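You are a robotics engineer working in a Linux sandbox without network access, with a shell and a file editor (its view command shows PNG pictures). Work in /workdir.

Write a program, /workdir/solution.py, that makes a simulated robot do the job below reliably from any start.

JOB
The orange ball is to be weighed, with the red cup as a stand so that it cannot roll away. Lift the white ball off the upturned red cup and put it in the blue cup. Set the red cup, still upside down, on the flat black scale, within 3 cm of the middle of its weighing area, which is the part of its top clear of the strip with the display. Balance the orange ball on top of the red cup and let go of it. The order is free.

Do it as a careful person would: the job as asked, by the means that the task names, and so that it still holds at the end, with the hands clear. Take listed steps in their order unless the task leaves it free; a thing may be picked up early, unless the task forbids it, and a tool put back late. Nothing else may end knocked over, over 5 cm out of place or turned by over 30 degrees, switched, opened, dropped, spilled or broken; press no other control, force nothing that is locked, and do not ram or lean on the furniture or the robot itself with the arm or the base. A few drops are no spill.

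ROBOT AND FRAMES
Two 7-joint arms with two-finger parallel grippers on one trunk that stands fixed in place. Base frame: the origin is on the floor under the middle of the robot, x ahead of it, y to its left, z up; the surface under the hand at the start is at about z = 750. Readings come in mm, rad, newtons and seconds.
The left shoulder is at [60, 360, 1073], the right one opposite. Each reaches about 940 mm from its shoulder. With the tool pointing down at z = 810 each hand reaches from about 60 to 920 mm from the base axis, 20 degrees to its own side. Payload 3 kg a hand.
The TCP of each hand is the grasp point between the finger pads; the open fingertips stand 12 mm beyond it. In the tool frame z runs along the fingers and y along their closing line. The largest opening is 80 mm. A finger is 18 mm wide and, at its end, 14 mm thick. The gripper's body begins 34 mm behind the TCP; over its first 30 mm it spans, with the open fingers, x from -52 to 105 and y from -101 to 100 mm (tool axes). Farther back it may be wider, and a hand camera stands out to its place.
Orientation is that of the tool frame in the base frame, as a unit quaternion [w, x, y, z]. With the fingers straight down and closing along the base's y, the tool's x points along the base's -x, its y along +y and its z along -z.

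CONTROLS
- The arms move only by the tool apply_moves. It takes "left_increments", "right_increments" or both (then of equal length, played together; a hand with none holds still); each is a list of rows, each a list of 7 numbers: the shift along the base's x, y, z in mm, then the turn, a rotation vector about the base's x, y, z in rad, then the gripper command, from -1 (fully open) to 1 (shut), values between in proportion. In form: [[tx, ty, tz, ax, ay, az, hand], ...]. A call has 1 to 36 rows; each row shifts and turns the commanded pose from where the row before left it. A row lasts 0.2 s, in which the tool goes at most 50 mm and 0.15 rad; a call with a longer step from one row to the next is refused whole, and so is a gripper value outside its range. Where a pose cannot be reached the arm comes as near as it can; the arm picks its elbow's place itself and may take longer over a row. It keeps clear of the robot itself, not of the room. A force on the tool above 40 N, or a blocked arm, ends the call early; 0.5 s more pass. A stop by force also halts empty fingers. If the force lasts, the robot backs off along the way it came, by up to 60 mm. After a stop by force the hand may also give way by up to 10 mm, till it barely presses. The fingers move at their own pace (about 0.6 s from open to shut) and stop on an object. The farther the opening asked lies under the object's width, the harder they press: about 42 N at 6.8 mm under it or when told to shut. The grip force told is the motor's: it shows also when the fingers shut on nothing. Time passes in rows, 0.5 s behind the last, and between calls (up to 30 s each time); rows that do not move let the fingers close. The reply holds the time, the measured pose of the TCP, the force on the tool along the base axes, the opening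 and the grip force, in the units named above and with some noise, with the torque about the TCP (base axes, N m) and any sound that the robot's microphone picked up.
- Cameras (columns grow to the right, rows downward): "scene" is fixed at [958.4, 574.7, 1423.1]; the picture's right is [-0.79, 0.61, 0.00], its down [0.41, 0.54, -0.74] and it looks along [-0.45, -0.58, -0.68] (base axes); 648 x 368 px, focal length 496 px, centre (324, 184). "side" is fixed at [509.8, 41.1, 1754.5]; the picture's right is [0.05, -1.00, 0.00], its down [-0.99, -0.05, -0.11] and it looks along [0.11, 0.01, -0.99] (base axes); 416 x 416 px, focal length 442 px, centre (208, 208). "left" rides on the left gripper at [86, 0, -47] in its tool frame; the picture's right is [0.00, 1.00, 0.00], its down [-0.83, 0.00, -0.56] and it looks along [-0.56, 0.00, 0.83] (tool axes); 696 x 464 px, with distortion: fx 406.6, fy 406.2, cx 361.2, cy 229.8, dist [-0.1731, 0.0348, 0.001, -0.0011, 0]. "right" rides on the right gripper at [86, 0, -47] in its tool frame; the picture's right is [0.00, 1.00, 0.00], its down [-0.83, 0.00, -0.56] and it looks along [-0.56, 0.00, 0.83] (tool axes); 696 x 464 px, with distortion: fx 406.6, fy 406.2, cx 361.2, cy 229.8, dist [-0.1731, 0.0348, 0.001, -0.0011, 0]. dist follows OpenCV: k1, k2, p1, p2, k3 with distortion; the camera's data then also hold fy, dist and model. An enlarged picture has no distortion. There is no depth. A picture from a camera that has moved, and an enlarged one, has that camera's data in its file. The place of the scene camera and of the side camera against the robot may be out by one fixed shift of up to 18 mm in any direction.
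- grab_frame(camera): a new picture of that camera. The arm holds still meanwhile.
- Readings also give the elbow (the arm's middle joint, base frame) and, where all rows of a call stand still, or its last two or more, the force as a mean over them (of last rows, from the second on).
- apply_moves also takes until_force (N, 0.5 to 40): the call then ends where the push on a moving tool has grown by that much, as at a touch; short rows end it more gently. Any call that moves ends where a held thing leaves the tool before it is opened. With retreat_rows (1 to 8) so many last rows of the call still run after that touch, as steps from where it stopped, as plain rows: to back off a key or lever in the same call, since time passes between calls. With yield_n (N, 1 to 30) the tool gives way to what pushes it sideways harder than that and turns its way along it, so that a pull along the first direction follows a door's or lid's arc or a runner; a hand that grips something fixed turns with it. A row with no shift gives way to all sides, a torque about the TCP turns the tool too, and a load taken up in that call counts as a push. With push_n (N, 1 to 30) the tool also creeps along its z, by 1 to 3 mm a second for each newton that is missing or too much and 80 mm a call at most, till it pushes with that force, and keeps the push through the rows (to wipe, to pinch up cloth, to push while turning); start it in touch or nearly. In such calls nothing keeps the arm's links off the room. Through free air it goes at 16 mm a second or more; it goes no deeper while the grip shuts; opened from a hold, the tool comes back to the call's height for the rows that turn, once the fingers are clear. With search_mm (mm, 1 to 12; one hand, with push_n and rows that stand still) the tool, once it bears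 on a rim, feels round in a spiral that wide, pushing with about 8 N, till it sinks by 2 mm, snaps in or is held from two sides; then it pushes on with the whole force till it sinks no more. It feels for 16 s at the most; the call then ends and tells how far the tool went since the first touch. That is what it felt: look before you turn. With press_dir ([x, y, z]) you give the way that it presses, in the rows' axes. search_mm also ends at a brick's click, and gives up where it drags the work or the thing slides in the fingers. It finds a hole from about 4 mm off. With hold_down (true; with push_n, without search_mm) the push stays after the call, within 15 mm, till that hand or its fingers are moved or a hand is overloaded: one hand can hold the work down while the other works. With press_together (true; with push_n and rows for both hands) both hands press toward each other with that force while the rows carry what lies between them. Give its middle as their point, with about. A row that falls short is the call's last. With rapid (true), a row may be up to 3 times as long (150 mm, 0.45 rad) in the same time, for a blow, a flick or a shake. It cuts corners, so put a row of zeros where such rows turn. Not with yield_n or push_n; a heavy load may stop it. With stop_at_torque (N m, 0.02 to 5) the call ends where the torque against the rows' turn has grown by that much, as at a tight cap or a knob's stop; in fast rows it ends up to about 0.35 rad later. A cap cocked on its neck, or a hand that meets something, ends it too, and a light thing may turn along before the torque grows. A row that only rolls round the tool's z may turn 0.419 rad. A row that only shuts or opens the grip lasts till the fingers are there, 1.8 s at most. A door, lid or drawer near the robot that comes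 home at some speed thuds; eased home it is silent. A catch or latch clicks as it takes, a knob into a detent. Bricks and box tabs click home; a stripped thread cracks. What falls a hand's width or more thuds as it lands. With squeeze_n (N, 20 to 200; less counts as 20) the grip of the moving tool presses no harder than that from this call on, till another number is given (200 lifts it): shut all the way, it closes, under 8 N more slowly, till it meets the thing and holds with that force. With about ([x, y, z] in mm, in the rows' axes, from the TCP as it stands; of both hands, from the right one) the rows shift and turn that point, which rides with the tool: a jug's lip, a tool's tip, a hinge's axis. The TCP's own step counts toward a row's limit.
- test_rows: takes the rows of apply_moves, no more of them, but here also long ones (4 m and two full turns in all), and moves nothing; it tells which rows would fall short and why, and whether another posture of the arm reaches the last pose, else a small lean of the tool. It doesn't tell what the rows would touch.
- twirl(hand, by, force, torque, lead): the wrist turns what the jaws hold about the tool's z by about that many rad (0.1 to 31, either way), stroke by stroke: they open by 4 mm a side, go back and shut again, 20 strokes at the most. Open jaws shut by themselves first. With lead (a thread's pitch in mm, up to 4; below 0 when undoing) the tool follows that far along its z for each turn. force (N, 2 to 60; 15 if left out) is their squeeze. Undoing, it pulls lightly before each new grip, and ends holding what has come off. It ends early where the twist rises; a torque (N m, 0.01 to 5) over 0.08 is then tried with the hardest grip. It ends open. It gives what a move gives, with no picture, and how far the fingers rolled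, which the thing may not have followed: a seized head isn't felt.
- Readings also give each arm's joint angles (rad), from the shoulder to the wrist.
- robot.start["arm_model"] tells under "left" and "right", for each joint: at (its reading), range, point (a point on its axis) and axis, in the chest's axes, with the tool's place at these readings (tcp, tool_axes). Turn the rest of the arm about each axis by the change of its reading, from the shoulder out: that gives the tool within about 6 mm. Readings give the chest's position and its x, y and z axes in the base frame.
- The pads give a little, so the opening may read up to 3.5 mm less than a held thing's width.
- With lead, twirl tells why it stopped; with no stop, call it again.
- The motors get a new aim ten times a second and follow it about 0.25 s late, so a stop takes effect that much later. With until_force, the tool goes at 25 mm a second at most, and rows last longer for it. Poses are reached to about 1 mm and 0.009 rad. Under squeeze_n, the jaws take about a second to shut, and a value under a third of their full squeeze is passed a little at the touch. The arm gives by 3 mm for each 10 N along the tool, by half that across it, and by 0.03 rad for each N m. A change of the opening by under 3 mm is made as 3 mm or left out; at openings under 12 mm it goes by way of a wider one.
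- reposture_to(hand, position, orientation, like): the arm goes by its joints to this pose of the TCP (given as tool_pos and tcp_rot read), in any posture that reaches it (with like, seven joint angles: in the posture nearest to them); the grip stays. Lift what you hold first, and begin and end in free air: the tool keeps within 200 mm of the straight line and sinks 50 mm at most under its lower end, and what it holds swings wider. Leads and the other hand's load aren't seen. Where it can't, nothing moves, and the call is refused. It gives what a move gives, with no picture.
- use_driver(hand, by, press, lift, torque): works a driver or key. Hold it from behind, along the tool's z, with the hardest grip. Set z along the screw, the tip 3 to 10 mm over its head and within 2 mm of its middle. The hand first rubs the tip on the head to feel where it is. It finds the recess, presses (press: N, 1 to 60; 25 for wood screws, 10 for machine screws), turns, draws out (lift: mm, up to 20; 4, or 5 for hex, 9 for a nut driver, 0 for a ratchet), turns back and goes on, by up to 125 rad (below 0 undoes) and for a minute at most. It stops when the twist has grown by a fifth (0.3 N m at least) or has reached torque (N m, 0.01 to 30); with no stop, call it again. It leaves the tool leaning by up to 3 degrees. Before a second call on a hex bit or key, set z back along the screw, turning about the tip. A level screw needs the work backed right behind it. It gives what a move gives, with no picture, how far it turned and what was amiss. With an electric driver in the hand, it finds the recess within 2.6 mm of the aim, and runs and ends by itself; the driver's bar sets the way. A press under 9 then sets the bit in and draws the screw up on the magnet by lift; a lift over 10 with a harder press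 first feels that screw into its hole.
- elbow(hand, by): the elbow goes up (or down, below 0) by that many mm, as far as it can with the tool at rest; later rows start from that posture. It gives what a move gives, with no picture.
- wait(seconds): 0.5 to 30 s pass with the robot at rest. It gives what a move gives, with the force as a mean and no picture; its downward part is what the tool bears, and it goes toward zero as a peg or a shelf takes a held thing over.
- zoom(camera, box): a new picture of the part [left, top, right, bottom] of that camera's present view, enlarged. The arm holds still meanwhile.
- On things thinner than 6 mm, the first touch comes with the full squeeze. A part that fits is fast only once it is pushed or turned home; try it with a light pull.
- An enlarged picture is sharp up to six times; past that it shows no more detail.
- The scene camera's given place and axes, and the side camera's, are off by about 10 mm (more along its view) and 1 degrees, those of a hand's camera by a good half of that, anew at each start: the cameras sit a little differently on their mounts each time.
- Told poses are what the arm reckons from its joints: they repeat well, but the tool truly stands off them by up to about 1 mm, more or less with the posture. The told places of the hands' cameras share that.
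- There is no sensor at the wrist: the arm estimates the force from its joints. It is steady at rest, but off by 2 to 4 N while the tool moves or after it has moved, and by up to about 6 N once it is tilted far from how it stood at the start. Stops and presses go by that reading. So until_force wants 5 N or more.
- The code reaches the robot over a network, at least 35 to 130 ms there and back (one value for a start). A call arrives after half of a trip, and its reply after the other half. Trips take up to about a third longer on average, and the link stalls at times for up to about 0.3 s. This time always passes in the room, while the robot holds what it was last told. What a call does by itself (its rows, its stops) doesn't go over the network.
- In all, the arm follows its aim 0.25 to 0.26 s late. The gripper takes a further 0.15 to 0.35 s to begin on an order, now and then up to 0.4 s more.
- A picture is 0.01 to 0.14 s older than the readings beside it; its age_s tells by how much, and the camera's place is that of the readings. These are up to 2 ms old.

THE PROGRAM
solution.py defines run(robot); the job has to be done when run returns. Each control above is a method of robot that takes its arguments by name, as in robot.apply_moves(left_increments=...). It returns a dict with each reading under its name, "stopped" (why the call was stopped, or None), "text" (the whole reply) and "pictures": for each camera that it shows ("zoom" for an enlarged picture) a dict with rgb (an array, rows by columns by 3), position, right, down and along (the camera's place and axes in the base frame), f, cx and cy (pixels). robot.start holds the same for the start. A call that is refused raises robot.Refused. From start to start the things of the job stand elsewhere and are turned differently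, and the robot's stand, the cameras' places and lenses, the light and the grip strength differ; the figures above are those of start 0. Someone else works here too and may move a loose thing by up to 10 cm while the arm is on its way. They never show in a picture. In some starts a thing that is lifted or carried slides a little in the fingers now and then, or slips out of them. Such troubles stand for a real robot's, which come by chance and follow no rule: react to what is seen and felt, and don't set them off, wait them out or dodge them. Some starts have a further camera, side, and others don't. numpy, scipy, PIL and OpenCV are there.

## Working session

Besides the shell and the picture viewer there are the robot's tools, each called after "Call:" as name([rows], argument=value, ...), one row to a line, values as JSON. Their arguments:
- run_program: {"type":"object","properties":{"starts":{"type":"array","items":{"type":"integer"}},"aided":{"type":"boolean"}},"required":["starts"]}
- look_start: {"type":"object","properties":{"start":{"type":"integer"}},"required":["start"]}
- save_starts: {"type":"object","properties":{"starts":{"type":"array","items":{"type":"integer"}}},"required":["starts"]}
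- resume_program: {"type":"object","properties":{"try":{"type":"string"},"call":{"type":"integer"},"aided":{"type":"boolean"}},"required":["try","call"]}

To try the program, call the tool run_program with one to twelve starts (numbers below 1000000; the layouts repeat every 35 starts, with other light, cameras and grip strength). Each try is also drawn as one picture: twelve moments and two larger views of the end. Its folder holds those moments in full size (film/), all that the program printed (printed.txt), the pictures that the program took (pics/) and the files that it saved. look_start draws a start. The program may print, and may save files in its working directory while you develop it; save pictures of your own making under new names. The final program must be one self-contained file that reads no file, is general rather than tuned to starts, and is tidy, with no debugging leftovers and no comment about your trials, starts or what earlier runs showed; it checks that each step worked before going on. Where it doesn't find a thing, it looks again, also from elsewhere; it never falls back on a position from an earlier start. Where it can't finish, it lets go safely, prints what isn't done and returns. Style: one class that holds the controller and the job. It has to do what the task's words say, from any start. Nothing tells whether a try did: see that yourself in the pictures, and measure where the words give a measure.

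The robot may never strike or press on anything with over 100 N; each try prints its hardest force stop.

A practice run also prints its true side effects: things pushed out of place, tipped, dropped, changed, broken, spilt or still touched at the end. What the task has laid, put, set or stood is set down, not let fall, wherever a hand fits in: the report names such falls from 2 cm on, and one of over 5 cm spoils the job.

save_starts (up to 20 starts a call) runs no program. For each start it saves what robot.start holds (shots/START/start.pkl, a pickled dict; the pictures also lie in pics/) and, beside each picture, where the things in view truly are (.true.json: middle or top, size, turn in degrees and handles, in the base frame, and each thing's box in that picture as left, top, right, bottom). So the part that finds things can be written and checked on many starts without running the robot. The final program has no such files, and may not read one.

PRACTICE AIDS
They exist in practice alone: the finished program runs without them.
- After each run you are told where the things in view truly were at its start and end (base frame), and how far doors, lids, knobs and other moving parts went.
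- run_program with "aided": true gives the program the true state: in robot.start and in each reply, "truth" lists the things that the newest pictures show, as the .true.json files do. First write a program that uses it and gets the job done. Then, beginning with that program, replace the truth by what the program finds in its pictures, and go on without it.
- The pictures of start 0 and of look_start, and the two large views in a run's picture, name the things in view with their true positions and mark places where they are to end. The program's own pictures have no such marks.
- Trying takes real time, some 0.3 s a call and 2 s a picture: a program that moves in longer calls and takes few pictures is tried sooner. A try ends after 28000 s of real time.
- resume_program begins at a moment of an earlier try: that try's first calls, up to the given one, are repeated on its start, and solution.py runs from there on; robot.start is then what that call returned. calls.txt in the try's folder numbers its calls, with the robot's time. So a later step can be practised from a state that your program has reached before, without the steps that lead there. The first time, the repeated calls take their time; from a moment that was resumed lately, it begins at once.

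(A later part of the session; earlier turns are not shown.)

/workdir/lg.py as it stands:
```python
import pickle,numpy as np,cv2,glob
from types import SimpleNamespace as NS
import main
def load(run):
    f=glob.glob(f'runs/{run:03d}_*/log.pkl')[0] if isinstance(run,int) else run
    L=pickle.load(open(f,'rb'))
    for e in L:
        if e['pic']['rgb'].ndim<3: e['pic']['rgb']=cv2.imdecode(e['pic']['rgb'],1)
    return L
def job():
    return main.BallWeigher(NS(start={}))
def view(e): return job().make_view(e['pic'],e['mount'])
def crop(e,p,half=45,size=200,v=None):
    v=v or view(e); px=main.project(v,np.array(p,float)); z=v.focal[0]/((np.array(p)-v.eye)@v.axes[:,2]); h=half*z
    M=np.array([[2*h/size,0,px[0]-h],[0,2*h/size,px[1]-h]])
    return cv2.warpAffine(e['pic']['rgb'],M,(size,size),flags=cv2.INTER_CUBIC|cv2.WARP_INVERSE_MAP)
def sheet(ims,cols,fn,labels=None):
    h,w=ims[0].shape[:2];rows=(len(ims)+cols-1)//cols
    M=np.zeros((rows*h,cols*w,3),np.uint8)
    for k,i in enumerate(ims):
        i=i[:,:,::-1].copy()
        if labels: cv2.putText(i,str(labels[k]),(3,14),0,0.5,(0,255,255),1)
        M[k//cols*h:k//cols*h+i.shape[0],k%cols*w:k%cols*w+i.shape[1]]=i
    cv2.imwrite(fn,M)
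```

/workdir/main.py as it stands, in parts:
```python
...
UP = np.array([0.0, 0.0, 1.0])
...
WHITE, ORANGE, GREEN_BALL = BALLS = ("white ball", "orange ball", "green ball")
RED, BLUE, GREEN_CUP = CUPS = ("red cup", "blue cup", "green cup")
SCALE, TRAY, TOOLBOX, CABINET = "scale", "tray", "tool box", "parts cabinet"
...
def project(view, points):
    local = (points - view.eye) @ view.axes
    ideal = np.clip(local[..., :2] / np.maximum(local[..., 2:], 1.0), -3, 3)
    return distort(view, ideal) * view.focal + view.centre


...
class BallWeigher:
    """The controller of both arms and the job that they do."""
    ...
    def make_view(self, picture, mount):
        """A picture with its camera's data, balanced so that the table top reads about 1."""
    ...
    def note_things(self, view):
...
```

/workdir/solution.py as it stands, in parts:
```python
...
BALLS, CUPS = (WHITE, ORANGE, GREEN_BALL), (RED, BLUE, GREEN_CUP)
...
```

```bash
        if SIDE[other] * self.pose(other)[0][1] < HOME[1] - 50:
            self.go_home(other)

    # ---------------------------------------------------------------- looking about

    def look_at(self, hand, place, distance, rotation=FINGERS_DOWN, aside=(0, 0, 0)):
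        """Take a picture of a place. Short of reach, the tool first leans, then stands off."""
        way = heading(shoulder(hand), place) * (-1 if apart(place, shoulder(hand)) > 500 else 1)
        sight = CAMERA_AT + distance * CAMERA_ALONG + aside
        for shift, lean in product(range(0, 400, 10), LEANS[:3]):
            attitude = leaning(hand, place, lean) @ rotation
            position = place + shift * way - attitude @ sight
            position[2] = max(position[2], TABLE + 130)
            if in_reach(hand, position, attitude):
                self.make_room_for(hand)
                self.travel(hand, position, attitude)
                break
        return self.look(hand)

    def look_out(self, hand, lookout):
        self.make_room_for(hand)
        self.travel(hand, mirrored(lookout, hand), FINGERS_DOWN)
        return self.look(hand)

    def inspect(self, name, hand=None):
        """Look at a thing where it was last seen. Returns the view if it shows the thing."""
        if name not in self.places:
            return None
        hand = hand or min(HANDS, key=lambda hand: apart(shoulder(hand), self.places[name]))
        for distance in (380.0, 440.0) if name == SCALE else (260.0, 380.0):
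            view = self.look_at(hand, self.places[name], distance)
            if self.shows(view, name):
                return view
        return None

    def find(self, name):
        """A fresh view of a thing; where it is not at its last place, the table is searched."""
        view = self.inspect(name)
        for lookout, hand in product(LOOKOUTS, HANDS):
            if view is None and self.shows(self.look_out(hand, lookout), name):
                view = self.inspect(name)
        if view is None:
            raise RuntimeError(f"the {name} is not to be seen")
        return view

    def calibrate(self, hand):
        """Find how the hand's camera sits on its mount, from views of one ball all round."""
        for lookout in LOOKOUTS:
            found = self.look_out(hand, lookout).found
            balls = [name for name in BALLS if name in found]
            if not balls:
                continue
            name = min(balls, key=lambda name: apart(shoulder(hand), found[name]))
            sightings = []
            for spin, distance, aside in CALIBRATION_VIEWS:
                rotation = turn(spin) @ FINGERS_DOWN
                view = self.look_at(hand, self.places[name], distance, rotation, aside)
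                if name in view.found:
                    sightings.append((view, (view.found[name] - view.eye) @ view.axes))
            if len(sightings) >= len(CALIBRATION_VIEWS) - 1 and self.solve_mount(hand, sightings):
                return
        raise RuntimeError(f"the {hand} camera could not be calibrated")

    def solve_mount(self, hand, sightings):
        """Fit the mount so that all sightings, given in the camera's axes, meet in one point."""
        def residuals(values):
            mount, ball, size_error = values[:6], values[6:9], values[9]
            terms = [mount[:3] / 10, mount[3:] / 0.02, [size_error / 0.02]]
            for view, seen in sightings:
                self.correct_view(view, mount)
                distance = np.linalg.norm(seen)
                miss = (ball - view.eye) @ view.axes - seen * (1 + size_error * distance / 200)
                along = miss @ unit(seen)
                terms += [(miss - along * unit(seen)) / 0.5, [along * 2e4 / distance ** 2]]
            return np.concatenate(terms)

        view, seen = sightings[0]
        start = np.concatenate([np.zeros(6), view.eye + view.axes @ seen, [0]])
        fit = least_squares(residuals, start, x_scale=np.repeat([1, 0.005, 1, 0.005], [3, 3, 3, 1]))
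        if np.abs(fit.fun[7:]).max() > 3:
            return False
        self.mount[hand] = fit.x[:6]
        return True

    def survey(self):
        """Calibrate both cameras, then map the table anew with them."""
        for hand in HANDS:
            self.calibrate(hand)
        self.places, self.fixtures, self.toolbox_cells = {}, {}, np.zeros((0, 2))
        for lookout, hand in product(LOOKOUTS, HANDS[::-1]):
            self.look_out(hand, lookout)
            if {WHITE, ORANGE, RED, BLUE, SCALE} <= set(self.places) and self.bare.any():
                break

    # ---------------------------------------------------------------- planning

    def rank_poses(self, hand, poses, opening, *left_out):
        """The poses in reach, first those that are upright and keep the hand clear of things."""
        solids = self.obstacles(*left_out)
        body = hand_points(opening)
        choices = []
        for position, rotation in poses:
            ends = (position, position - HOVER * rotation[:, 2])
            if not all(in_reach(hand, end, rotation) for end in ends):
                continue
            points = position + body @ rotation.T
            gaps = [gap_to(solid, points).min() for solid in solids]
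            gaps = np.append(gaps, points[:, 2].min() - TABLE + 6)
            lean = np.arccos(min(-rotation[2, 2], 1))
            yaw = np.arctan2(-rotation[0, 1], rotation[1, 1])
            cost = 3 * abs(yaw) + 20 * lean + apart(position, shoulder(hand)) / 200
            cost += np.sum(np.maximum(16 - gaps, 0) ** 2 / 6 + 8 * np.maximum(2.5 - gaps, 0))
            cost += sum(BLOCKED_COST for place, attitude in self.blocked
                        if apart(place, position) < 10 and angle_between(attitude, rotation) < 0.35)
            if gaps.min() > -3:
                choices.append(SimpleNamespace(position=position, rotation=rotation, cost=cost))
        return sorted(choices, key=lambda pose: pose.cost)

    @staticmethod
    def attitudes(hand, place):
        return [leaning(hand, place, lean) @ turn(yaw * UP) @ FINGERS_DOWN
                for lean, yaw in product(LEANS, YAWS)]

    def grasp_poses(self, hand, name):
        """Poses in which to take a thing; on a cup the fingers close along a level line."""
        position = self.places[name] + GRIP_HEIGHTS[name] * UP
        poses = [(position, rotation) for rotation in self.attitudes(hand, position)
                 if name in BALLS or abs(rotation[2, 1]) < 0.05]
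        return self.rank_poses(hand, poses, OPENINGS[name], name)

    def release_poses(self, grip, target, spot):
        """Poses in which to let a gripped thing go on a target, or on the table if that is None."""
        if grip.name not in BALLS:
            rotations = [turn(yaw * UP) @ grip.rotation for yaw in YAWS]
            poses = [(spot - rotation @ grip.offset, rotation) for rotation in rotations]
            return self.rank_poses(grip.hand, poses, OPENINGS[grip.name])
        middle = spot + (BALL_ON_CUP if target == RED else BALL_R) * UP
        poses = []
        for rotation in self.attitudes(grip.hand, spot):
            position = middle - rotation @ grip.offset
            if target == BLUE:
                # The fingers do not fit into the cup, so they stop just over its rim.
                position[2] = spot[2] + CUP_HEIGHT + 2.5 - (finger_points(34) @ rotation[2]).min()
            poses.append((position, rotation))
        return self.rank_poses(grip.hand, poses, OPENINGS[grip.name], target)

    def spare_spot(self, start, goal):
        """A bare spot that makes a short way from start to goal, over as few things as can be."""
        solids = self.obstacles()
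        shares = np.linspace(0.1, 0.9, 30)[:, None]
        best, least = None, np.inf
        for spot in SPARE_SPOTS[self.bare]:
            way = np.concatenate([spot + shares * (end - spot) for end in (start, goal)])
            way[:, 2] = SCALE_TOP + 5
            crossed = sum(gap_to(solid, way).min() < 4.9 for solid in solids)
            cost = apart(start, spot) + apart(spot, goal) + 300 * crossed
            if cost < least and all(gap_to(solid, spot) > 80 for solid in solids):
                best, least = spot, cost
        return best

    def choose_hand(self, name, target):
        """The hand that best brings a thing all the way, unless the other takes it far better."""
        taking, bringing = {}, {}
        for hand in HANDS:
            grasps = self.grasp_poses(hand, name)
            if not grasps:
                continue
            taking[hand] = grasps[0].cost
            grip = self.grip_at(hand, name, grasps[0].position, grasps[0].rotation)
            releases = target and self.release_poses(grip, target, self.places[target])
            if releases:
                bringing[hand] = grasps[0].cost + releases[0].cost
        if not taking:
            raise RuntimeError(f"neither hand can get at the {name}")
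        easiest = min(taking, key=taking.get)
        best = min(bringing, key=bringing.get, default=easiest)
        return best if taking[best] < taking[easiest] + RELAY_COST else easiest

    def grip_at(self, hand, name, position, rotation):
        """A thing in a hand: how the tool stood on taking it, and its place in the tool frame."""
        offset = (self.places[name] - position) @ rotation * [1, 0, 1]
        return SimpleNamespace(hand=hand, name=name, rotation=rotation, offset=offset)

    # ---------------------------------------------------------------- handling

    def hover_over(self, hand, name, plan):
        """Go over a thing until a picture from there agrees with the plan. Returns the pose."""
        poses = plan()
        for _ in range(4):
            if not poses:
                break
            aimed, before = poses[0], self.places.get(name)
            if not self.travel(hand, aimed.position - HOVER * aimed.rotation[:, 2], aimed.rotation):
                break
            view = self.look(hand)
            if self.holding() and self.held.name in BALLS:
                self.measure_grip(view)
            if name is None:
                unmoved = True
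            elif name == SCALE:
                unmoved = self.holding() and self.scale_below(view)
            else:
                unmoved = self.shows(view, name) and apart(view.found[name], before) < 12
            if not unmoved and self.inspect(name, hand) is None:
                break
            poses = plan()
            for pose in poses if unmoved else []:
                alike = angle_between(pose.rotation, aimed.rotation) < 0.3
                if alike and pose.cost < poses[0].cost + REPLAN_COST:
                    return pose
        return None

    def pick(self, hand, name):
        """Take a thing and lift it. Returns whether it is held."""
        self.make_room_for(hand)
        self.set_grip(hand, OPENINGS[name])
        pose = self.hover_over(hand, name, lambda: self.grasp_poses(hand, name))
        if pose is None:
            return False
        self.move(hand, pose.position - (HOVER - 10) * pose.rotation[:, 2], pose.rotation, 15.0)
        if self.lower(hand, pose.position, pose.rotation) > 4:
            self.blocked.append((pose.position, pose.rotation))
        elif self.still_there(self.snap(hand), name):
            self.held = self.grip_at(hand, name, *self.pose(hand))
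            self.set_grip(hand, 0.0)
            self.set_down.discard(name)
        if self.holding():
            position, rotation = self.pose(hand)
            self.move(hand, position + 30 * UP, rotation, 10.0)
        else:
            self.set_grip(hand, OPENINGS[name])
            self.back_off(hand)
        return self.holding()

    def put(self, target, spot=None):
        """Set the held thing down on a target, or at a spot of the table. Returns whether it did."""
        grip, hand = self.held, self.held.hand

        def plan():
            place = self.places.get(target, spot)
            return self.release_poses(grip, target, place) if self.holding() else []

        pose = self.hover_over(hand, target, plan)
        if pose is None or not self.move(hand, pose.position + 30 * UP, pose.rotation, 10.0):
            return False
        if grip.name in BALLS:
            landed = self.lower(hand, pose.position, pose.rotation) < 9
        else:
            # A cup is lowered until it is felt to stand.
            landed = 3 < self.lower(hand, pose.position - 14 * UP, pose.rotation) < 38
        if landed and target in CUPS:
            landed = self.still_there(self.snap(hand), target)
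        landed = self.holding() and landed
        if landed:
            position, rotation = self.pose(hand)
            self.places[grip.name] = position + rotation @ grip.offset
            self.held = None
            self.set_down.add(grip.name)
            self.set_grip(hand, 48.0 if grip.name in BALLS else 58.0)
        self.back_off(hand)
        return landed

    def put_aside(self, goal):
        """Set the held thing down on bare table, on the way to a goal."""
        for _ in range(3):
            spot = self.spare_spot(self.pose(self.held.hand)[0], goal)
            if spot is None:
                break
            if self.put(None, spot) or not self.holding():
                return
            self.bare &= apart(SPARE_SPOTS, spot) > 30
        raise RuntimeError(f"there is no room to set the {self.held.name} down")

    def transfer(self, name, target):
        """Bring a thing to its target, or as far as bare table that the other hand reaches."""
        self.find(name)
        if not self.pick(self.choose_hand(name, target), name):
            return
        for _ in range(2):
            if target and self.holding():
                self.put(target)
        if self.holding():
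            self.put_aside(self.places[target or name])

    def let_go(self):
        """Leave a held thing on whatever lies below, gently."""
        if self.holding():
            hand = self.held.hand
            position, rotation = self.pose(hand)
            self.lower(hand, np.append(position[:2], TABLE + FINGERTIP + 3), rotation)
            self.held = None
            self.set_grip(hand, max(OPENINGS.values()))
            self.back_off(hand)

    # ---------------------------------------------------------------- the job

    def in_blue_cup(self, place):
        return BLUE in self.places and apart(place, self.places[BLUE]) < CUP_RIM_R + 5

    def cup_is_centred(self):
        return RED in self.set_down and apart(self.places[RED], self.places[SCALE]) < CENTRED_WITHIN

    def orange_on_cup(self):
        seat = self.places[RED] + BALL_ON_CUP * UP
        return ORANGE in self.set_down and np.linalg.norm(self.places[ORANGE] - seat) < 25

    def holds(self, name):
        """Look at a thing and its target, and note whether its step is done."""
        self.done.discard(name)
        if name not in self.find(TARGETS[name]).found:
            self.find(name)
        checks = {WHITE: lambda: self.in_blue_cup(self.places[WHITE]),
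                  RED: self.cup_is_centred, ORANGE: self.orange_on_cup}
        if checks[name]():
            self.done.add(name)
        return name in self.done

    def next_transfer(self, name):
        """What to move, and where to, for a step that is not done."""
        if name == WHITE or name == ORANGE and self.cup_is_centred():
            return name, TARGETS[name]
        return (ORANGE, None) if self.orange_on_cup() else (RED, SCALE)

    def work(self):
        """Repeat each step until it holds, and go over the steps until none has needed a hand."""
        transfers, settled = 0, False
        while not settled:
            settled = True
            for name in TARGETS:
                while not self.holds(name):
                    if transfers == MAX_TRANSFERS:
                        raise RuntimeError("too many attempts have failed")
                    self.transfer(*self.next_transfer(name))
                    transfers, settled = transfers + 1, False

    def run(self):
        try:
            self.survey()
            self.work()
        except (RuntimeError, self.robot.Refused) as trouble:
            print(f"Stopping: {trouble}.")
            self.let_go()
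        for hand in HANDS:
            self.go_home(hand)
        for name, wording in WORDING.items():
            print("Done:" if name in self.done else "NOT done:", wording)


def run(robot):
    BallWeigher(robot).run()
E
awk 'length>100{print FILENAME": "FNR": "length}' main.py; python3 -m pyflakes main.py 2>&1 | head; wc -l main.py
cat > t_same.py <<'E'
import lg,main,main_v3,numpy as np,glob,time
from types import SimpleNamespace as NS
import sys
worst={}
for f in sorted(glob.glob('runs/013_*/log.pkl'))[:4]:
    L=lg.load(f); a=main.BallWeigher(NS(start={})); b=main_v3.BallWeigher(NS(start={}))
    for k,e in enumerate(L):
        va=a.make_view(e['pic'],e['mount']); vb=b.make_view(e['pic'],e['mount'])
        for j in (a,b): j.held=NS(**e['held']) if e['held'] else None; j.places=dict(e['places'])
        a.note_things(va); b.note_things(vb)
        if set(va.found)!=set(vb.found): print(f,k,'differ',set(va.found)^set(vb.found))
        for n in set(va.found)&set(vb.found):
            d=np.linalg.norm(va.found[n]-vb.found[n]); worst[n]=max(worst.get(n,0),d)
            if d>3: print(f,k,n,np.round(va.found[n]),np.round(vb.found[n]))
    print((a.bare!=b.bare).sum(),{n:np.abs(np.sort(a.fixtures[n].sides[:,2])-np.sort(b.fixtures[n].sides[:,2])).max().round(1) for n in a.fixtures})
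print(worst)
E
python3 t_same.py
```

```text
main.py: 971: 101
python3.13: No module named pyflakes
1085 main.py
runs/013_start186/log.pkl 4 orange ball [665.  52. 779.] [663.  65. 787.]
runs/013_start186/log.pkl 22 scale [ 677. -210.  768.] [ 681. -210.  768.]
runs/013_start186/log.pkl 33 scale [ 677. -211.  768.] [ 681. -211.  768.]
runs/013_start186/log.pkl 43 scale [ 681. -210.  768.] [ 676. -210.  768.]
0 {'tool box': np.float64(0.0), 'parts cabinet': np.float64(0.0), 'tray': np.float64(1.7), 'scale': np.float64(0.9)}
runs/013_start187/log.pkl 30 scale [ 727. -310.  768.] [ 731. -310.  768.]
0 {'tool box': np.float64(0.0), 'parts cabinet': np.float64(0.0), 'tray': np.float64(1.7), 'scale': np.float64(2.1)}
runs/013_start191/log.pkl 14 scale [ 675. -212.  768.] [ 676. -209.  768.]
runs/013_start191/log.pkl 24 scale [ 675. -208.  768.] [ 676. -211.  768.]
runs/013_start191/log.pkl 45 scale [ 682. -211.  768.] [ 677. -208.  768.]
0 {'tool box': np.float64(0.0), 'parts cabinet': np.float64(0.0), 'tray': np.float64(1.3), 'scale': np.float64(1.0)}
runs/013_start195/log.pkl 24 scale [ 682. -209.  768.] [ 677. -209.  768.]
runs/013_start195/log.pkl 29 scale [ 679. -211.  768.] [ 677. -208.  768.]
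runs/013_start195/log.pkl 45 scale [ 683. -208.  768.] [ 678. -208.  768.]
0 {'tool box': np.float64(0.0), 'parts cabinet': np.float64(0.0), 'tray': np.float64(1.3), 'scale': np.float64(1.0)}
{'white ball': np.float64(0.0005280365798658284), 'blue cup': 0, 'green cup': 0, 'red cup': 0, 'orange ball': np.float64(15.104417160290224), 'green ball': np.float64(1.6795494713875136), 'scale': np.float64(5.874401612885608)}
```

```bash
cd /workdir && sed -i 's|"""Set the held thing down on a target, or at a spot of the table. Returns whether it did."""|"""Set the held thing down on a target, or at a spot on the table. Returns if it did."""|' main.py && cat > t_err.py <<'E'
import lg,main,numpy as np,glob,sys
from main import *
from types import SimpleNamespace as NS
from multiprocessing import Pool
def one(f):
    L=lg.load(f); j=BallWeigher(NS(start={})); out=[]
    mount={e['hand']:e['mount'] for e in L if e['mount'].any()}
    for k,e in enumerate(L):
        if not e['truth']: continue
        v=j.make_view(e['pic'],mount[e['hand']]); j.held=NS(**e['held']) if e['held'] else None; j.places=dict(e['places'])
        j.note_things(v)
        for n,p in v.found.items():
            if n in(GREEN_CUP,): continue
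            T=e['truth']
            c=[np.array(t['centre'])-(22*UP if n in CUPS else 0) for t in T if t['name']==('table tennis ball' if n in BALLS else 'small plastic cup')] if n!=SCALE else [np.array(t['top']) for t in T if t['name']=='bench scale pan']
            if not c: continue
            er=min((p-x for x in c),key=np.linalg.norm)
            out.append((f,k,n,np.linalg.norm(p-v.eye),er,p,project(v,p)))
    return out
if __name__=='__main__':
    fs=sorted(sum((glob.glob(f'runs/{r}_*/log.pkl') for r in sys.argv[1:]),[]))
    R=sum(Pool(4).map(one,fs),[])
    for n in (WHITE,ORANGE,GREEN_BALL,RED,BLUE,SCALE):
        E=np.array([np.linalg.norm(r[4]) for r in R if r[2]==n]); print(n,len(E),np.round(np.percentile(E,(50,90,99,100)),1))
    for r in R:
        if np.linalg.norm(r[4])>8 and r[2]!=GREEN_BALL: print(r[0][5:17],r[1],r[2],round(r[3]),np.round(r[4]),np.round(r[5]),np.round(r[6]))
E
nproc; time python3 t_err.py 010 011 013
```

```text
2
white ball 285 [1.6 2.9 4.5 9.2]
orange ball 570 [ 2.3  5.9  9.3 20.4]
green ball 517 [ 2.   4.6 88.9 91.1]
red cup 621 [ 1.8  3.3  5.6 10. ]
blue cup 418 [ 2.6  6.2 10.9 12.7]
scale 214 [2.7 4.6 6.5 7.3]
010_start140 7 blue cup 636 [ 8.  3. -1.] [730. 176. 749.] [621. 305.]
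010_start143 15 orange ball 490 [ 5. -3. -6.] [620.   2. 768.] [205. 243.]
010_start143 49 orange ball 349 [ 7.  0. -8.] [ 633. -262.  824.] [362. 263.]
010_start146 0 orange ball 492 [ 4. -5. -8.] [619.   0. 766.] [203. 248.]
010_start150 0 orange ball 473 [ 5. -2. -6.] [620.  53. 768.] [248. 244.]
010_start150 1 orange ball 428 [ 4. -5. -6.] [619.  50. 768.] [ 64. 181.]
010_start150 15 orange ball 475 [ 6. -3. -7.] [621.  52. 767.] [247. 244.]
010_start156 1 orange ball 435 [ 4. -5. -6.] [669.  50. 768.] [ 66. 182.]
010_start156 4 orange ball 466 [ 1. -7. -4.] [666.  48. 770.] [ 91. 345.]
010_start156 5 blue cup 445 [ 7. -4. -4.] [850. 160. 746.] [239. 327.]
010_start156 10 blue cup 454 [ 8.  7. -4.] [851. 171. 746.] [537. 302.]
010_start156 23 blue cup 640 [ 8.  5. -3.] [851. 169. 747.] [640. 326.]
010_start156 29 blue cup 637 [ 8.  4. -3.] [851. 168. 747.] [640. 322.]
010_start156 34 blue cup 637 [ 8.  5. -3.] [851. 169. 747.] [642. 320.]
010_start156 57 blue cup 635 [ 8.  5. -4.] [851. 169. 746.] [642. 320.]
010_start159 0 orange ball 467 [ 6. -2. -6.] [621.  53. 768.] [252. 244.]
010_start159 4 orange ball 464 [ 2. -7. -5.] [617.  48. 769.] [ 92. 346.]
010_start159 15 orange ball 467 [ 6. -2. -6.] [621.  53. 768.] [251. 244.]
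011_start146 0 orange ball 492 [ 5. -5. -8.] [620.   0. 766.] [204. 249.]
011_start155 1 orange ball 428 [ 1. -5. -6.] [666.   0. 768.] [ 66. 180.]
011_start155 4 orange ball 456 [-1. -7. -4.] [664.  -2. 770.] [ 92. 344.]
011_start161 15 orange ball 501 [ 3. -4. -7.] [618. -49. 767.] [161. 249.]
011_start161 47 orange ball 356 [ 14.   3. -15.] [ 646. -305.  817.] [367. 272.]
011_start168 0 orange ball 486 [ 5. -2. -7.] [620.   3. 767.] [207. 242.]
011_start168 15 orange ball 486 [ 5. -2. -7.] [620.   3. 767.] [208. 241.]
011_start174 47 orange ball 348 [ 6.  1. -6.] [ 633. -211.  826.] [355. 277.]
013_start186 22 blue cup 653 [ 7.  6. -1.] [874. 168. 749.] [630. 328.]
013_start186 28 blue cup 649 [ 7.  6. -1.] [874. 168. 749.] [634. 325.]
013_start186 33 blue cup 652 [ 7.  6. -1.] [874. 168. 749.] [632. 328.]
013_start186 43 blue cup 646 [ 6.  5. -1.] [873. 167. 749.] [635. 325.]
013_start187 0 blue cup 655 [ 8. -2. -0.] [870.  58. 750.] [283. 369.]
013_start187 7 red cup 683 [ 9.  4. -1.] [746. 224. 751.] [639. 303.]
013_start187 7 white ball 634 [ 0. -5.  8.] [737. 215. 824.] [662. 336.]
013_start187 14 red cup 683 [ 8.  4. -1.] [745. 224. 751.] [640. 303.]
013_start187 15 blue cup 657 [ 9. -3. -1.] [871.  57. 749.] [284. 373.]
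013_start187 24 blue cup 624 [11.  5. -1.] [873.  65. 749.] [644. 309.]
013_start187 30 blue cup 618 [10.  5. -0.] [872.  65. 750.] [645. 304.]
013_start187 35 blue cup 621 [10.  6. -2.] [872.  66. 748.] [647. 303.]
013_start187 45 blue cup 620 [11.  6. -1.] [873.  66. 749.] [649. 305.]
013_start191 24 blue cup 633 [ 6.  6. -4.] [849. 170. 746.] [640. 327.]
013_start191 30 blue cup 633 [ 5.  6. -4.] [848. 170. 746.] [643. 328.]
013_start191 35 blue cup 633 [ 6.  6. -4.] [849. 170. 746.] [642. 328.]
013_start191 45 blue cup 629 [ 5.  5. -3.] [848. 169. 747.] [642. 324.]
013_start202 24 blue cup 621 [ 7.  3. -2.] [888. 169. 748.] [651. 321.]
013_start202 35 blue cup 623 [ 7.  4. -2.] [888. 170. 748.] [650. 319.]
013_start202 45 blue cup 618 [ 7.  3. -3.] [888. 169. 747.] [651. 319.]
real	3m59.789s
user	7m10.846s
sys	0m2.054s
```

```bash
cd /workdir && cp main.py solution.py && python3 -c "import solution" && grep -n -i -E 'debug|truth|open\(|start [0-9]' solution.py; ls runs/013_start205
```

```text
calls.txt
diag.txt
film
film.png
log.pkl
pics
printed.txt
solution.py
```

Call:
run_program(starts=[1015,1016,1017,1018,1019,1020,1021,1022,1023,1024,1025,1026])

```text
start 1015: the program ran to its end; ended at 229 s after 143 calls; force stops 0; side effects: none; picture: runs/014_start1015/film.png
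truly, at the start (base frame, mm): table tennis ball middle [687.0, 320.0, 816.0], turned -90.0 degrees; small plastic cup middle [722.0, 173.0, 772.0], turned -49.0 degrees; small plastic cup middle [687.0, 320.0, 774.0], turned -90.0 degrees; bench scale pan top [678.0, -210.0, 768.0], turned -90.0 degrees; table tennis ball middle [665.0, 55.0, 774.0], turned -90.0 degrees; upturned red cup top [687.0, 320.0, 796.0], turned -90.0 degrees; bench scale middle [660.0, -210.0, 759.0], turned -90.0 degrees; table tennis ball middle [648.0, -30.0, 774.0], turned -90.0 degrees; bench scale tare button middle [574.0, -265.0, 769.0], slid to -0.0 (shut 0.0, open 2.0); ball tray middle [660.0, 10.0, 764.0], turned -90.0 degrees; top left parts cabinet drawer middle [937.0, -190.0, 998.0], slid to 0.0 (shut 0.0, open 125.0); small plastic cup middle [780.0, -40.0, 772.0], turned -90.0 degrees; battery tester spring contact middle [608.0, -373.0, 775.0], slid to -0.0 (shut 0.0, open 4.0); second left parts cabinet drawer middle [937.0, -190.0, 925.0], slid to 0.0 (shut 0.0, open 125.0); tool box clasp middle [841.0, 9.0, 825.0], turned to 0.0 degrees (shut 0.0, open 80.0); second second parts cabinet drawer middle [937.0, -287.0, 925.0], slid to 0.0 (shut 0.0, open 125.0)
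truly, at the end (base frame, mm): table tennis ball middle [722.0, 173.0, 772.0], turned -90.0 degrees; small plastic cup middle [722.0, 173.0, 772.0], turned -49.0 degrees; small plastic cup middle [676.0, -210.0, 790.0], turned -90.0 degrees; bench scale pan top [678.0, -210.0, 768.0], turned -90.0 degrees; table tennis ball middle [676.0, -210.0, 832.0], turned -30.0 degrees; upturned red cup top [676.0, -210.0, 812.0], turned -90.0 degrees; cleaning cloth middle [400.0, -418.0, 753.0], its own corners [[292.0, -327.0, 756.0], [307.0, -526.0, 754.0], [506.0, -509.0, 753.0], [491.0, -310.0, 753.0]], 100% lying open; battery tester slider middle [608.0, -441.0, 779.0], slid to -0.0 (shut 0.0, open 12.0); battery tester spring contact middle [608.0, -373.0, 775.0], slid to -0.0 (shut 0.0, open 4.0); bench scale tare button middle [574.0, -265.0, 769.0], slid to -0.0 (shut 0.0, open 2.0); battery tester middle [630.0, -410.0, 767.0], turned -90.0 degrees; barrel power plug middle [620.0, 547.0, 761.0], turned -124.0 degrees; taped wire joint middle [641.0, 496.0, 755.0], turned -104.0 degrees; barrel power jack middle [646.0, 529.0, 760.0], turned -124.0 degrees; yellow link wire middle [681.0, 406.0, 755.0]; white return wire middle [689.0, 427.0, 754.0]
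truly, parts that move: bench scale tare button slides from 0 (shut) to 2 (open) mm: -0 at the start, -0 to -0 on the way, -0 at the end; top left parts cabinet drawer slides from 0 (shut) to 125 (open) mm: 0 at the start, 0 to 0 on the way, 0 at the end; battery tester spring contact slides from 0 (shut) to 4 (open) mm: -0 at the start, -0 to -0 on the way, -0 at the end; second left parts cabinet drawer slides from 0 (shut) to 125 (open) mm: 0 at the start, 0 to 0 on the way, 0 at the end; tool box clasp turns from 0 (shut) to 80 (open) degrees: 0 at the start, 0 to 0 on the way, 0 at the end; second second parts cabinet drawer slides from 0 (shut) to 125 (open) mm: 0 at the start, 0 to 0 on the way, 0 at the end; battery tester slider slides from 0 (shut) to 12 (open) mm: -0 at the start, -0 to -0 on the way, -0 at the end; motor shaft turns from 0 (shut) to 360 (open) degrees: -0 at the start, -0 to -0 on the way, -0 at the end
Done: the white ball in the blue cup
Done: the red cup upside down in the middle of the scale
Done: the orange ball on top of the red cup

start 1016: the program ran to its end; ended at 225 s after 144 calls; force stops 0; side effects: none; picture: runs/014_start1016/film.png
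truly, at the start (base frame, mm): table tennis ball middle [637.0, 270.0, 816.0], turned -90.0 degrees; small plastic cup middle [676.0, 92.0, 772.0], turned -169.0 degrees; small plastic cup middle [637.0, 270.0, 774.0], turned -90.0 degrees; bench scale pan top [628.0, -260.0, 768.0], turned -90.0 degrees; table tennis ball middle [615.0, 5.0, 774.0], turned -90.0 degrees; upturned red cup top [637.0, 270.0, 796.0], turned -90.0 degrees; table tennis ball middle [598.0, -80.0, 774.0], turned -90.0 degrees; ball tray middle [610.0, -40.0, 764.0], turned -90.0 degrees; bench scale middle [610.0, -260.0, 759.0], turned -90.0 degrees; small plastic cup middle [730.0, -90.0, 772.0], turned -90.0 degrees; tool box clasp middle [791.0, -41.0, 825.0], turned to 0.0 degrees (shut 0.0, open 80.0); yellow link wire middle [631.0, 356.0, 755.0]; bench scale tare button middle [524.0, -315.0, 769.0], slid to -0.0 (shut 0.0, open 2.0); top left parts cabinet drawer middle [887.0, -240.0, 998.0], slid to 0.0 (shut 0.0, open 125.0); white return wire middle [639.0, 377.0, 754.0]; motor shaft middle [689.0, 401.0, 778.0], turned to -0.0 degrees (shut 0.0, open 360.0)
truly, at the end (base frame, mm): table tennis ball middle [676.0, 92.0, 771.0], turned -90.0 degrees; small plastic cup middle [676.0, 92.0, 772.0], turned -169.0 degrees; small plastic cup middle [632.0, -259.0, 790.0], turned -90.0 degrees; bench scale pan top [628.0, -260.0, 768.0], turned -90.0 degrees; table tennis ball middle [632.0, -259.0, 832.0], turned -30.0 degrees; upturned red cup top [632.0, -259.0, 812.0], turned -90.0 degrees; cleaning cloth middle [350.0, -468.0, 753.0], its own corners [[242.0, -377.0, 756.0], [257.0, -575.0, 754.0], [456.0, -559.0, 753.0], [441.0, -360.0, 753.0]], 100% lying open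; battery tester spring contact middle [558.0, -423.0, 775.0], slid to -0.0 (shut 0.0, open 4.0); bench scale tare button middle [524.0, -315.0, 769.0], slid to -0.0 (shut 0.0, open 2.0); battery tester slider middle [558.0, -491.0, 779.0], slid to -0.0 (shut 0.0, open 12.0); battery tester middle [580.0, -460.0, 767.0], turned -90.0 degrees; barrel power plug middle [570.0, 497.0, 761.0], turned -124.0 degrees; taped wire joint middle [591.0, 446.0, 755.0], turned -104.0 degrees; barrel power jack middle [596.0, 479.0, 760.0], turned -124.0 degrees; yellow link wire middle [631.0, 356.0, 755.0]; white return wire middle [639.0, 377.0, 754.0]
truly, parts that move: tool box clasp turns from 0 (shut) to 80 (open) degrees: 0 at the start, 0 to 0 on the way, 0 at the end; bench scale tare button slides from 0 (shut) to 2 (open) mm: -0 at the start, -0 to -0 on the way, -0 at the end; top left parts cabinet drawer slides from 0 (shut) to 125 (open) mm: 0 at the start, 0 to 0 on the way, 0 at the end; motor shaft turns from 0 (shut) to 360 (open) degrees: -0 at the start, -0 to -0 on the way, -0 at the end; battery tester slider slides from 0 (shut) to 12 (open) mm: -0 at the start, -0 to -0 on the way, -0 at the end; tool box handle turns from 0 (shut) to 90 (open) degrees: -0 at the start, -0 to -0 on the way, -0 at the end; second left parts cabinet drawer slides from 0 (shut) to 125 (open) mm: 0 at the start, 0 to 0 on the way, 0 at the end; tool box lid turns from 0 (shut) to 100 (open) degrees: -0 at the start, -0 to -0 on the way, -0 at the end
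Done: the white ball in the blue cup
Done: the red cup upside down in the middle of the scale
Done: the orange ball on top of the red cup

start 1017: the program ran to its end; ended at 226 s after 148 calls; force stops 0; side effects: none; picture: runs/014_start1017/film.png
truly, at the start (base frame, mm): table tennis ball middle [687.0, 270.0, 816.0], turned -90.0 degrees; small plastic cup middle [655.0, 96.0, 772.0], turned 28.0 degrees; small plastic cup middle [687.0, 270.0, 774.0], turned -90.0 degrees; bench scale pan top [678.0, -260.0, 768.0], turned -90.0 degrees; table tennis ball middle [665.0, 5.0, 774.0], turned -90.0 degrees; upturned red cup top [687.0, 270.0, 796.0], turned -90.0 degrees; table tennis ball middle [648.0, -80.0, 774.0], turned -90.0 degrees; bench scale tare button middle [574.0, -315.0, 769.0], slid to -0.0 (shut 0.0, open 2.0); bench scale middle [660.0, -260.0, 759.0], turned -90.0 degrees; ball tray middle [660.0, -40.0, 764.0], turned -90.0 degrees; small plastic cup middle [780.0, -90.0, 772.0], turned -90.0 degrees; tool box clasp middle [841.0, -41.0, 825.0], turned to 0.0 degrees (shut 0.0, open 80.0); yellow link wire middle [681.0, 356.0, 755.0]; taped wire joint middle [641.0, 446.0, 755.0], turned -104.0 degrees; white return wire middle [689.0, 377.0, 754.0]; barrel power plug middle [620.0, 497.0, 761.0], turned -124.0 degrees
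truly, at the end (base frame, mm): table tennis ball middle [655.0, 96.0, 772.0], turned -105.0 degrees; small plastic cup middle [655.0, 96.0, 772.0], turned 28.0 degrees; small plastic cup middle [677.0, -261.0, 790.0], turned -93.0 degrees; bench scale pan top [678.0, -260.0, 768.0], turned -90.0 degrees; table tennis ball middle [677.0, -261.0, 832.0], turned -30.0 degrees; upturned red cup top [677.0, -261.0, 812.0], turned -93.0 degrees; cleaning cloth middle [400.0, -468.0, 753.0], its own corners [[292.0, -377.0, 756.0], [307.0, -576.0, 754.0], [506.0, -559.0, 753.0], [491.0, -360.0, 753.0]], 100% lying open; bench scale tare button middle [574.0, -315.0, 769.0], slid to -0.0 (shut 0.0, open 2.0); battery tester spring contact middle [608.0, -423.0, 775.0], slid to -0.0 (shut 0.0, open 4.0); battery tester slider middle [608.0, -491.0, 779.0], slid to -0.0 (shut 0.0, open 12.0); battery tester middle [630.0, -460.0, 767.0], turned -90.0 degrees; barrel power plug middle [620.0, 497.0, 761.0], turned -124.0 degrees; taped wire joint middle [641.0, 446.0, 755.0], turned -104.0 degrees; barrel power jack middle [646.0, 479.0, 760.0], turned -124.0 degrees; yellow link wire middle [681.0, 356.0, 755.0]; red spare wire middle [680.0, 484.0, 759.0]
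truly, parts that move: bench scale tare button slides from 0 (shut) to 2 (open) mm: -0 at the start, -0 to -0 on the way, -0 at the end; tool box clasp turns from 0 (shut) to 80 (open) degrees: 0 at the start, 0 to 0 on the way, 0 at the end; battery tester slider slides from 0 (shut) to 12 (open) mm: -0 at the start, -0 to -0 on the way, -0 at the end; motor shaft turns from 0 (shut) to 360 (open) degrees: -0 at the start, -0 to -0 on the way, -0 at the end; tool box handle turns from 0 (shut) to 90 (open) degrees: -0 at the start, -0 to -0 on the way, -0 at the end; tool box lid turns from 0 (shut) to 100 (open) degrees: -0 at the start, -0 to -0 on the way, -0 at the end; third left parts cabinet drawer slides from 0 (shut) to 125 (open) mm: 0 at the start, 0 to 0 on the way, 0 at the end; battery tester spring contact slides from 0 (shut) to 4 (open) mm: -0 at the start, -0 to -0 on the way, -0 at the end
Done: the white ball in the blue cup
Done: the red cup upside down in the middle of the scale
Done: the orange ball on top of the red cup

start 1018: the program ran to its end; ended at 223 s after 145 calls; force stops 0; side effects: none; picture: runs/014_start1018/film.png
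truly, at the start (base frame, mm): table tennis ball middle [637.0, 270.0, 816.0], turned -90.0 degrees; small plastic cup middle [594.0, 112.0, 772.0], turned 117.0 degrees; small plastic cup middle [637.0, 270.0, 774.0], turned -90.0 degrees; bench scale pan top [628.0, -260.0, 768.0], turned -90.0 degrees; table tennis ball middle [615.0, 5.0, 774.0], turned -90.0 degrees; upturned red cup top [637.0, 270.0, 796.0], turned -90.0 degrees; top left parts cabinet drawer middle [887.0, -240.0, 998.0], slid to 0.0 (shut 0.0, open 125.0); second left parts cabinet drawer middle [887.0, -240.0, 925.0], slid to 0.0 (shut 0.0, open 125.0); tool box clasp middle [791.0, -41.0, 825.0], turned to 0.0 degrees (shut 0.0, open 80.0); table tennis ball middle [598.0, -80.0, 774.0], turned -90.0 degrees; small plastic cup middle [730.0, -90.0, 772.0], turned -90.0 degrees; tool box handle middle [850.0, -45.0, 846.0], turned to -0.0 degrees (shut 0.0, open 90.0); top second parts cabinet drawer middle [887.0, -337.0, 998.0], slid to 0.0 (shut 0.0, open 125.0); yellow link wire middle [631.0, 356.0, 755.0]; bench scale middle [610.0, -260.0, 759.0], turned -90.0 degrees; ball tray middle [610.0, -40.0, 764.0], turned -90.0 degrees
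truly, at the end (base frame, mm): table tennis ball middle [594.0, 112.0, 771.0], turned -105.0 degrees; small plastic cup middle [594.0, 112.0, 772.0], turned 117.0 degrees; small plastic cup middle [626.0, -260.0, 790.0], turned -90.0 degrees; bench scale pan top [628.0, -260.0, 768.0], turned -90.0 degrees; table tennis ball middle [626.0, -259.0, 832.0], turned -29.0 degrees; upturned red cup top [626.0, -260.0, 812.0], turned -90.0 degrees; cleaning cloth middle [350.0, -468.0, 753.0], its own corners [[242.0, -377.0, 756.0], [257.0, -575.0, 754.0], [456.0, -559.0, 753.0], [441.0, -360.0, 753.0]], 100% lying open; battery tester spring contact middle [558.0, -423.0, 775.0], slid to -0.0 (shut 0.0, open 4.0); bench scale tare button middle [524.0, -315.0, 769.0], slid to -0.0 (shut 0.0, open 2.0); battery tester slider middle [558.0, -491.0, 779.0], slid to -0.0 (shut 0.0, open 12.0); battery tester middle [580.0, -460.0, 767.0], turned -90.0 degrees; barrel power plug middle [570.0, 497.0, 761.0], turned -124.0 degrees; taped wire joint middle [591.0, 446.0, 755.0], turned -104.0 degrees; barrel power jack middle [596.0, 479.0, 760.0], turned -124.0 degrees; yellow link wire middle [631.0, 356.0, 755.0]; red spare wire middle [630.0, 484.0, 759.0]
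truly, parts that move: top left parts cabinet drawer slides from 0 (shut) to 125 (open) mm: 0 at the start, 0 to 0 on the way, 0 at the end; second left parts cabinet drawer slides from 0 (shut) to 125 (open) mm: 0 at the start, 0 to 0 on the way, 0 at the end; tool box clasp turns from 0 (shut) to 80 (open) degrees: 0 at the start, 0 to 0 on the way, 0 at the end; tool box handle turns from 0 (shut) to 90 (open) degrees: -0 at the start, -0 to -0 on the way, -0 at the end; top second parts cabinet drawer slides from 0 (shut) to 125 (open) mm: 0 at the start, 0 to 0 on the way, 0 at the end; bench scale tare button slides from 0 (shut) to 2 (open) mm: -0 at the start, -0 to -0 on the way, -0 at the end; battery tester slider slides from 0 (shut) to 12 (open) mm: -0 at the start, -0 to -0 on the way, -0 at the end; motor shaft turns from 0 (shut) to 360 (open) degrees: -0 at the start, -0 to -0 on the way, -0 at the end
Done: the white ball in the blue cup
Done: the red cup upside down in the middle of the scale
Done: the orange ball on top of the red cup

start 1019: the program ran to its end; ended at 229 s after 143 calls; force stops 0; side effects: none; picture: runs/014_start1019/film.png
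truly, at the start (base frame, mm): table tennis ball middle [687.0, 270.0, 816.0], turned -90.0 degrees; small plastic cup middle [767.0, 62.0, 772.0], turned 156.0 degrees; small plastic cup middle [687.0, 270.0, 774.0], turned -90.0 degrees; bench scale pan top [678.0, -260.0, 768.0], turned -90.0 degrees; table tennis ball middle [665.0, 5.0, 774.0], turned -90.0 degrees; upturned red cup top [687.0, 270.0, 796.0], turned -90.0 degrees; table tennis ball middle [648.0, -80.0, 774.0], turned -90.0 degrees; bench scale tare button middle [574.0, -315.0, 769.0], slid to -0.0 (shut 0.0, open 2.0); bench scale middle [660.0, -260.0, 759.0], turned -90.0 degrees; ball tray middle [660.0, -40.0, 764.0], turned -90.0 degrees; yellow link wire middle [681.0, 356.0, 755.0]; taped wire joint middle [641.0, 446.0, 755.0], turned -104.0 degrees; white return wire middle [689.0, 377.0, 754.0]; barrel power plug middle [620.0, 497.0, 761.0], turned -124.0 degrees; barrel power jack middle [646.0, 479.0, 760.0], turned -124.0 degrees; red spare wire middle [680.0, 484.0, 759.0]
truly, at the end (base frame, mm): table tennis ball middle [766.0, 62.0, 773.0], turned -74.0 degrees; small plastic cup middle [766.0, 62.0, 772.0], turned 156.0 degrees; small plastic cup middle [676.0, -259.0, 790.0], turned -90.0 degrees; bench scale pan top [678.0, -260.0, 768.0], turned -90.0 degrees; table tennis ball middle [676.0, -259.0, 832.0], turned -30.0 degrees; upturned red cup top [676.0, -259.0, 812.0], turned -90.0 degrees; cleaning cloth middle [400.0, -468.0, 753.0], its own corners [[292.0, -377.0, 756.0], [307.0, -576.0, 754.0], [506.0, -559.0, 753.0], [491.0, -360.0, 753.0]], 100% lying open; bench scale tare button middle [574.0, -315.0, 769.0], slid to -0.0 (shut 0.0, open 2.0);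 battery tester spring contact middle [608.0, -423.0, 775.0], slid to -0.0 (shut 0.0, open 4.0); battery tester slider middle [608.0, -491.0, 779.0], slid to -0.0 (shut 0.0, open 12.0); battery tester middle [630.0, -460.0, 767.0], turned -90.0 degrees; barrel power plug middle [620.0, 497.0, 761.0], turned -124.0 degrees; taped wire joint middle [641.0, 446.0, 755.0], turned -104.0 degrees; barrel power jack middle [646.0, 479.0, 760.0], turned -124.0 degrees; yellow link wire middle [681.0, 356.0, 755.0]; bench scale middle [660.0, -260.0, 759.0], turned -90.0 degrees
truly, parts that move: bench scale tare button slides from 0 (shut) to 2 (open) mm: -0 at the start, -0 to -0 on the way, -0 at the end; battery tester slider slides from 0 (shut) to 12 (open) mm: -0 at the start, -0 to -0 on the way, -0 at the end; motor shaft turns from 0 (shut) to 360 (open) degrees: -0 at the start, -0 to -0 on the way, -0 at the end; tool box clasp turns from 0 (shut) to 80 (open) degrees: 0 at the start, 0 to 0 on the way, 0 at the end; tool box handle turns from 0 (shut) to 90 (open) degrees: -0 at the start, -0 to -0 on the way, -0 at the end; tool box lid turns from 0 (shut) to 100 (open) degrees: -0 at the start, -0 to -0 on the way, -0 at the end; second left parts cabinet drawer slides from 0 (shut) to 125 (open) mm: 0 at the start, 0 to 0 on the way, 0 at the end; third left parts cabinet drawer slides from 0 (shut) to 125 (open) mm: 0 at the start, 0 to 0 on the way, 0 at the end
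Done: the white ball in the blue cup
Done: the red cup upside down in the middle of the scale
Done: the orange ball on top of the red cup

start 1020: the program ran to its end; ended at 237 s after 145 calls; force stops 0; side effects: none; picture: runs/014_start1020/film.png
truly, at the start (base frame, mm): table tennis ball middle [687.0, 270.0, 816.0], turned -90.0 degrees; small plastic cup middle [619.0, 131.0, 772.0], turned 138.0 degrees; small plastic cup middle [687.0, 270.0, 774.0], turned -90.0 degrees; bench scale pan top [678.0, -260.0, 768.0], turned -90.0 degrees; table tennis ball middle [665.0, 5.0, 774.0], turned -90.0 degrees; upturned red cup top [687.0, 270.0, 796.0], turned -90.0 degrees; table tennis ball middle [648.0, -80.0, 774.0], turned -90.0 degrees; ball tray middle [660.0, -40.0, 764.0], turned -90.0 degrees; tool box clasp middle [841.0, -41.0, 825.0], turned to 0.0 degrees (shut 0.0, open 80.0); small plastic cup middle [780.0, -90.0, 772.0], turned -90.0 degrees; yellow link wire middle [681.0, 356.0, 755.0]; taped wire joint middle [641.0, 446.0, 755.0], turned -104.0 degrees; white return wire middle [689.0, 377.0, 754.0]; spare wire connector middle [643.0, 461.0, 753.0], turned -148.0 degrees; motor shaft middle [739.0, 401.0, 778.0], turned to -0.0 degrees (shut 0.0, open 360.0); barrel power jack middle [646.0, 479.0, 760.0], turned -124.0 degrees
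truly, at the end (base frame, mm): table tennis ball middle [620.0, 131.0, 773.0], turned -75.0 degrees; small plastic cup middle [620.0, 131.0, 772.0], turned 138.0 degrees; small plastic cup middle [683.0, -260.0, 790.0], turned -90.0 degrees; bench scale pan top [678.0, -260.0, 768.0], turned -90.0 degrees; table tennis ball middle [684.0, -260.0, 832.0], turned -29.0 degrees; upturned red cup top [683.0, -260.0, 812.0], turned -90.0 degrees; cleaning cloth middle [400.0, -468.0, 753.0], its own corners [[292.0, -377.0, 756.0], [307.0, -576.0, 754.0], [506.0, -559.0, 753.0], [491.0, -360.0, 753.0]], 100% lying open; bench scale tare button middle [574.0, -315.0, 769.0], slid to -0.0 (shut 0.0, open 2.0); battery tester spring contact middle [608.0, -423.0, 775.0], slid to -0.0 (shut 0.0, open 4.0); battery tester slider middle [608.0, -491.0, 779.0], slid to -0.0 (shut 0.0, open 12.0); barrel power plug middle [620.0, 497.0, 761.0], turned -124.0 degrees; battery tester middle [630.0, -460.0, 767.0], turned -90.0 degrees; taped wire joint middle [641.0, 446.0, 755.0], turned -104.0 degrees; barrel power jack middle [646.0, 479.0, 760.0], turned -124.0 degrees; yellow link wire middle [681.0, 356.0, 755.0]; red spare wire middle [680.0, 484.0, 759.0]
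truly, parts that move: tool box clasp turns from 0 (shut) to 80 (open) degrees: 0 at the start, 0 to 0 on the way, 0 at the end; motor shaft turns from 0 (shut) to 360 (open) degrees: -0 at the start, -0 to -0 on the way, -0 at the end; bench scale tare button slides from 0 (shut) to 2 (open) mm: -0 at the start, -0 to -0 on the way, -0 at the end; battery tester slider slides from 0 (shut) to 12 (open) mm: -0 at the start, -0 to -0 on the way, -0 at the end; tool box handle turns from 0 (shut) to 90 (open) degrees: -0 at the start, -0 to -0 on the way, -0 at the end; tool box lid turns from 0 (shut) to 100 (open) degrees: -0 at the start, -0 to -0 on the way, -0 at the end; second left parts cabinet drawer slides from 0 (shut) to 125 (open) mm: 0 at the start, 0 to 0 on the way, 0 at the end; third left parts cabinet drawer slides from 0 (shut) to 125 (open) mm: 0 at the start, 0 to 0 on the way, 0 at the end
Done: the white ball in the blue cup
Done: the red cup upside down in the middle of the scale
Done: the orange ball on top of the red cup

start 1021: the program ran to its end; ended at 235 s after 151 calls; force stops 0; side effects: none; picture: runs/014_start1021/film.png
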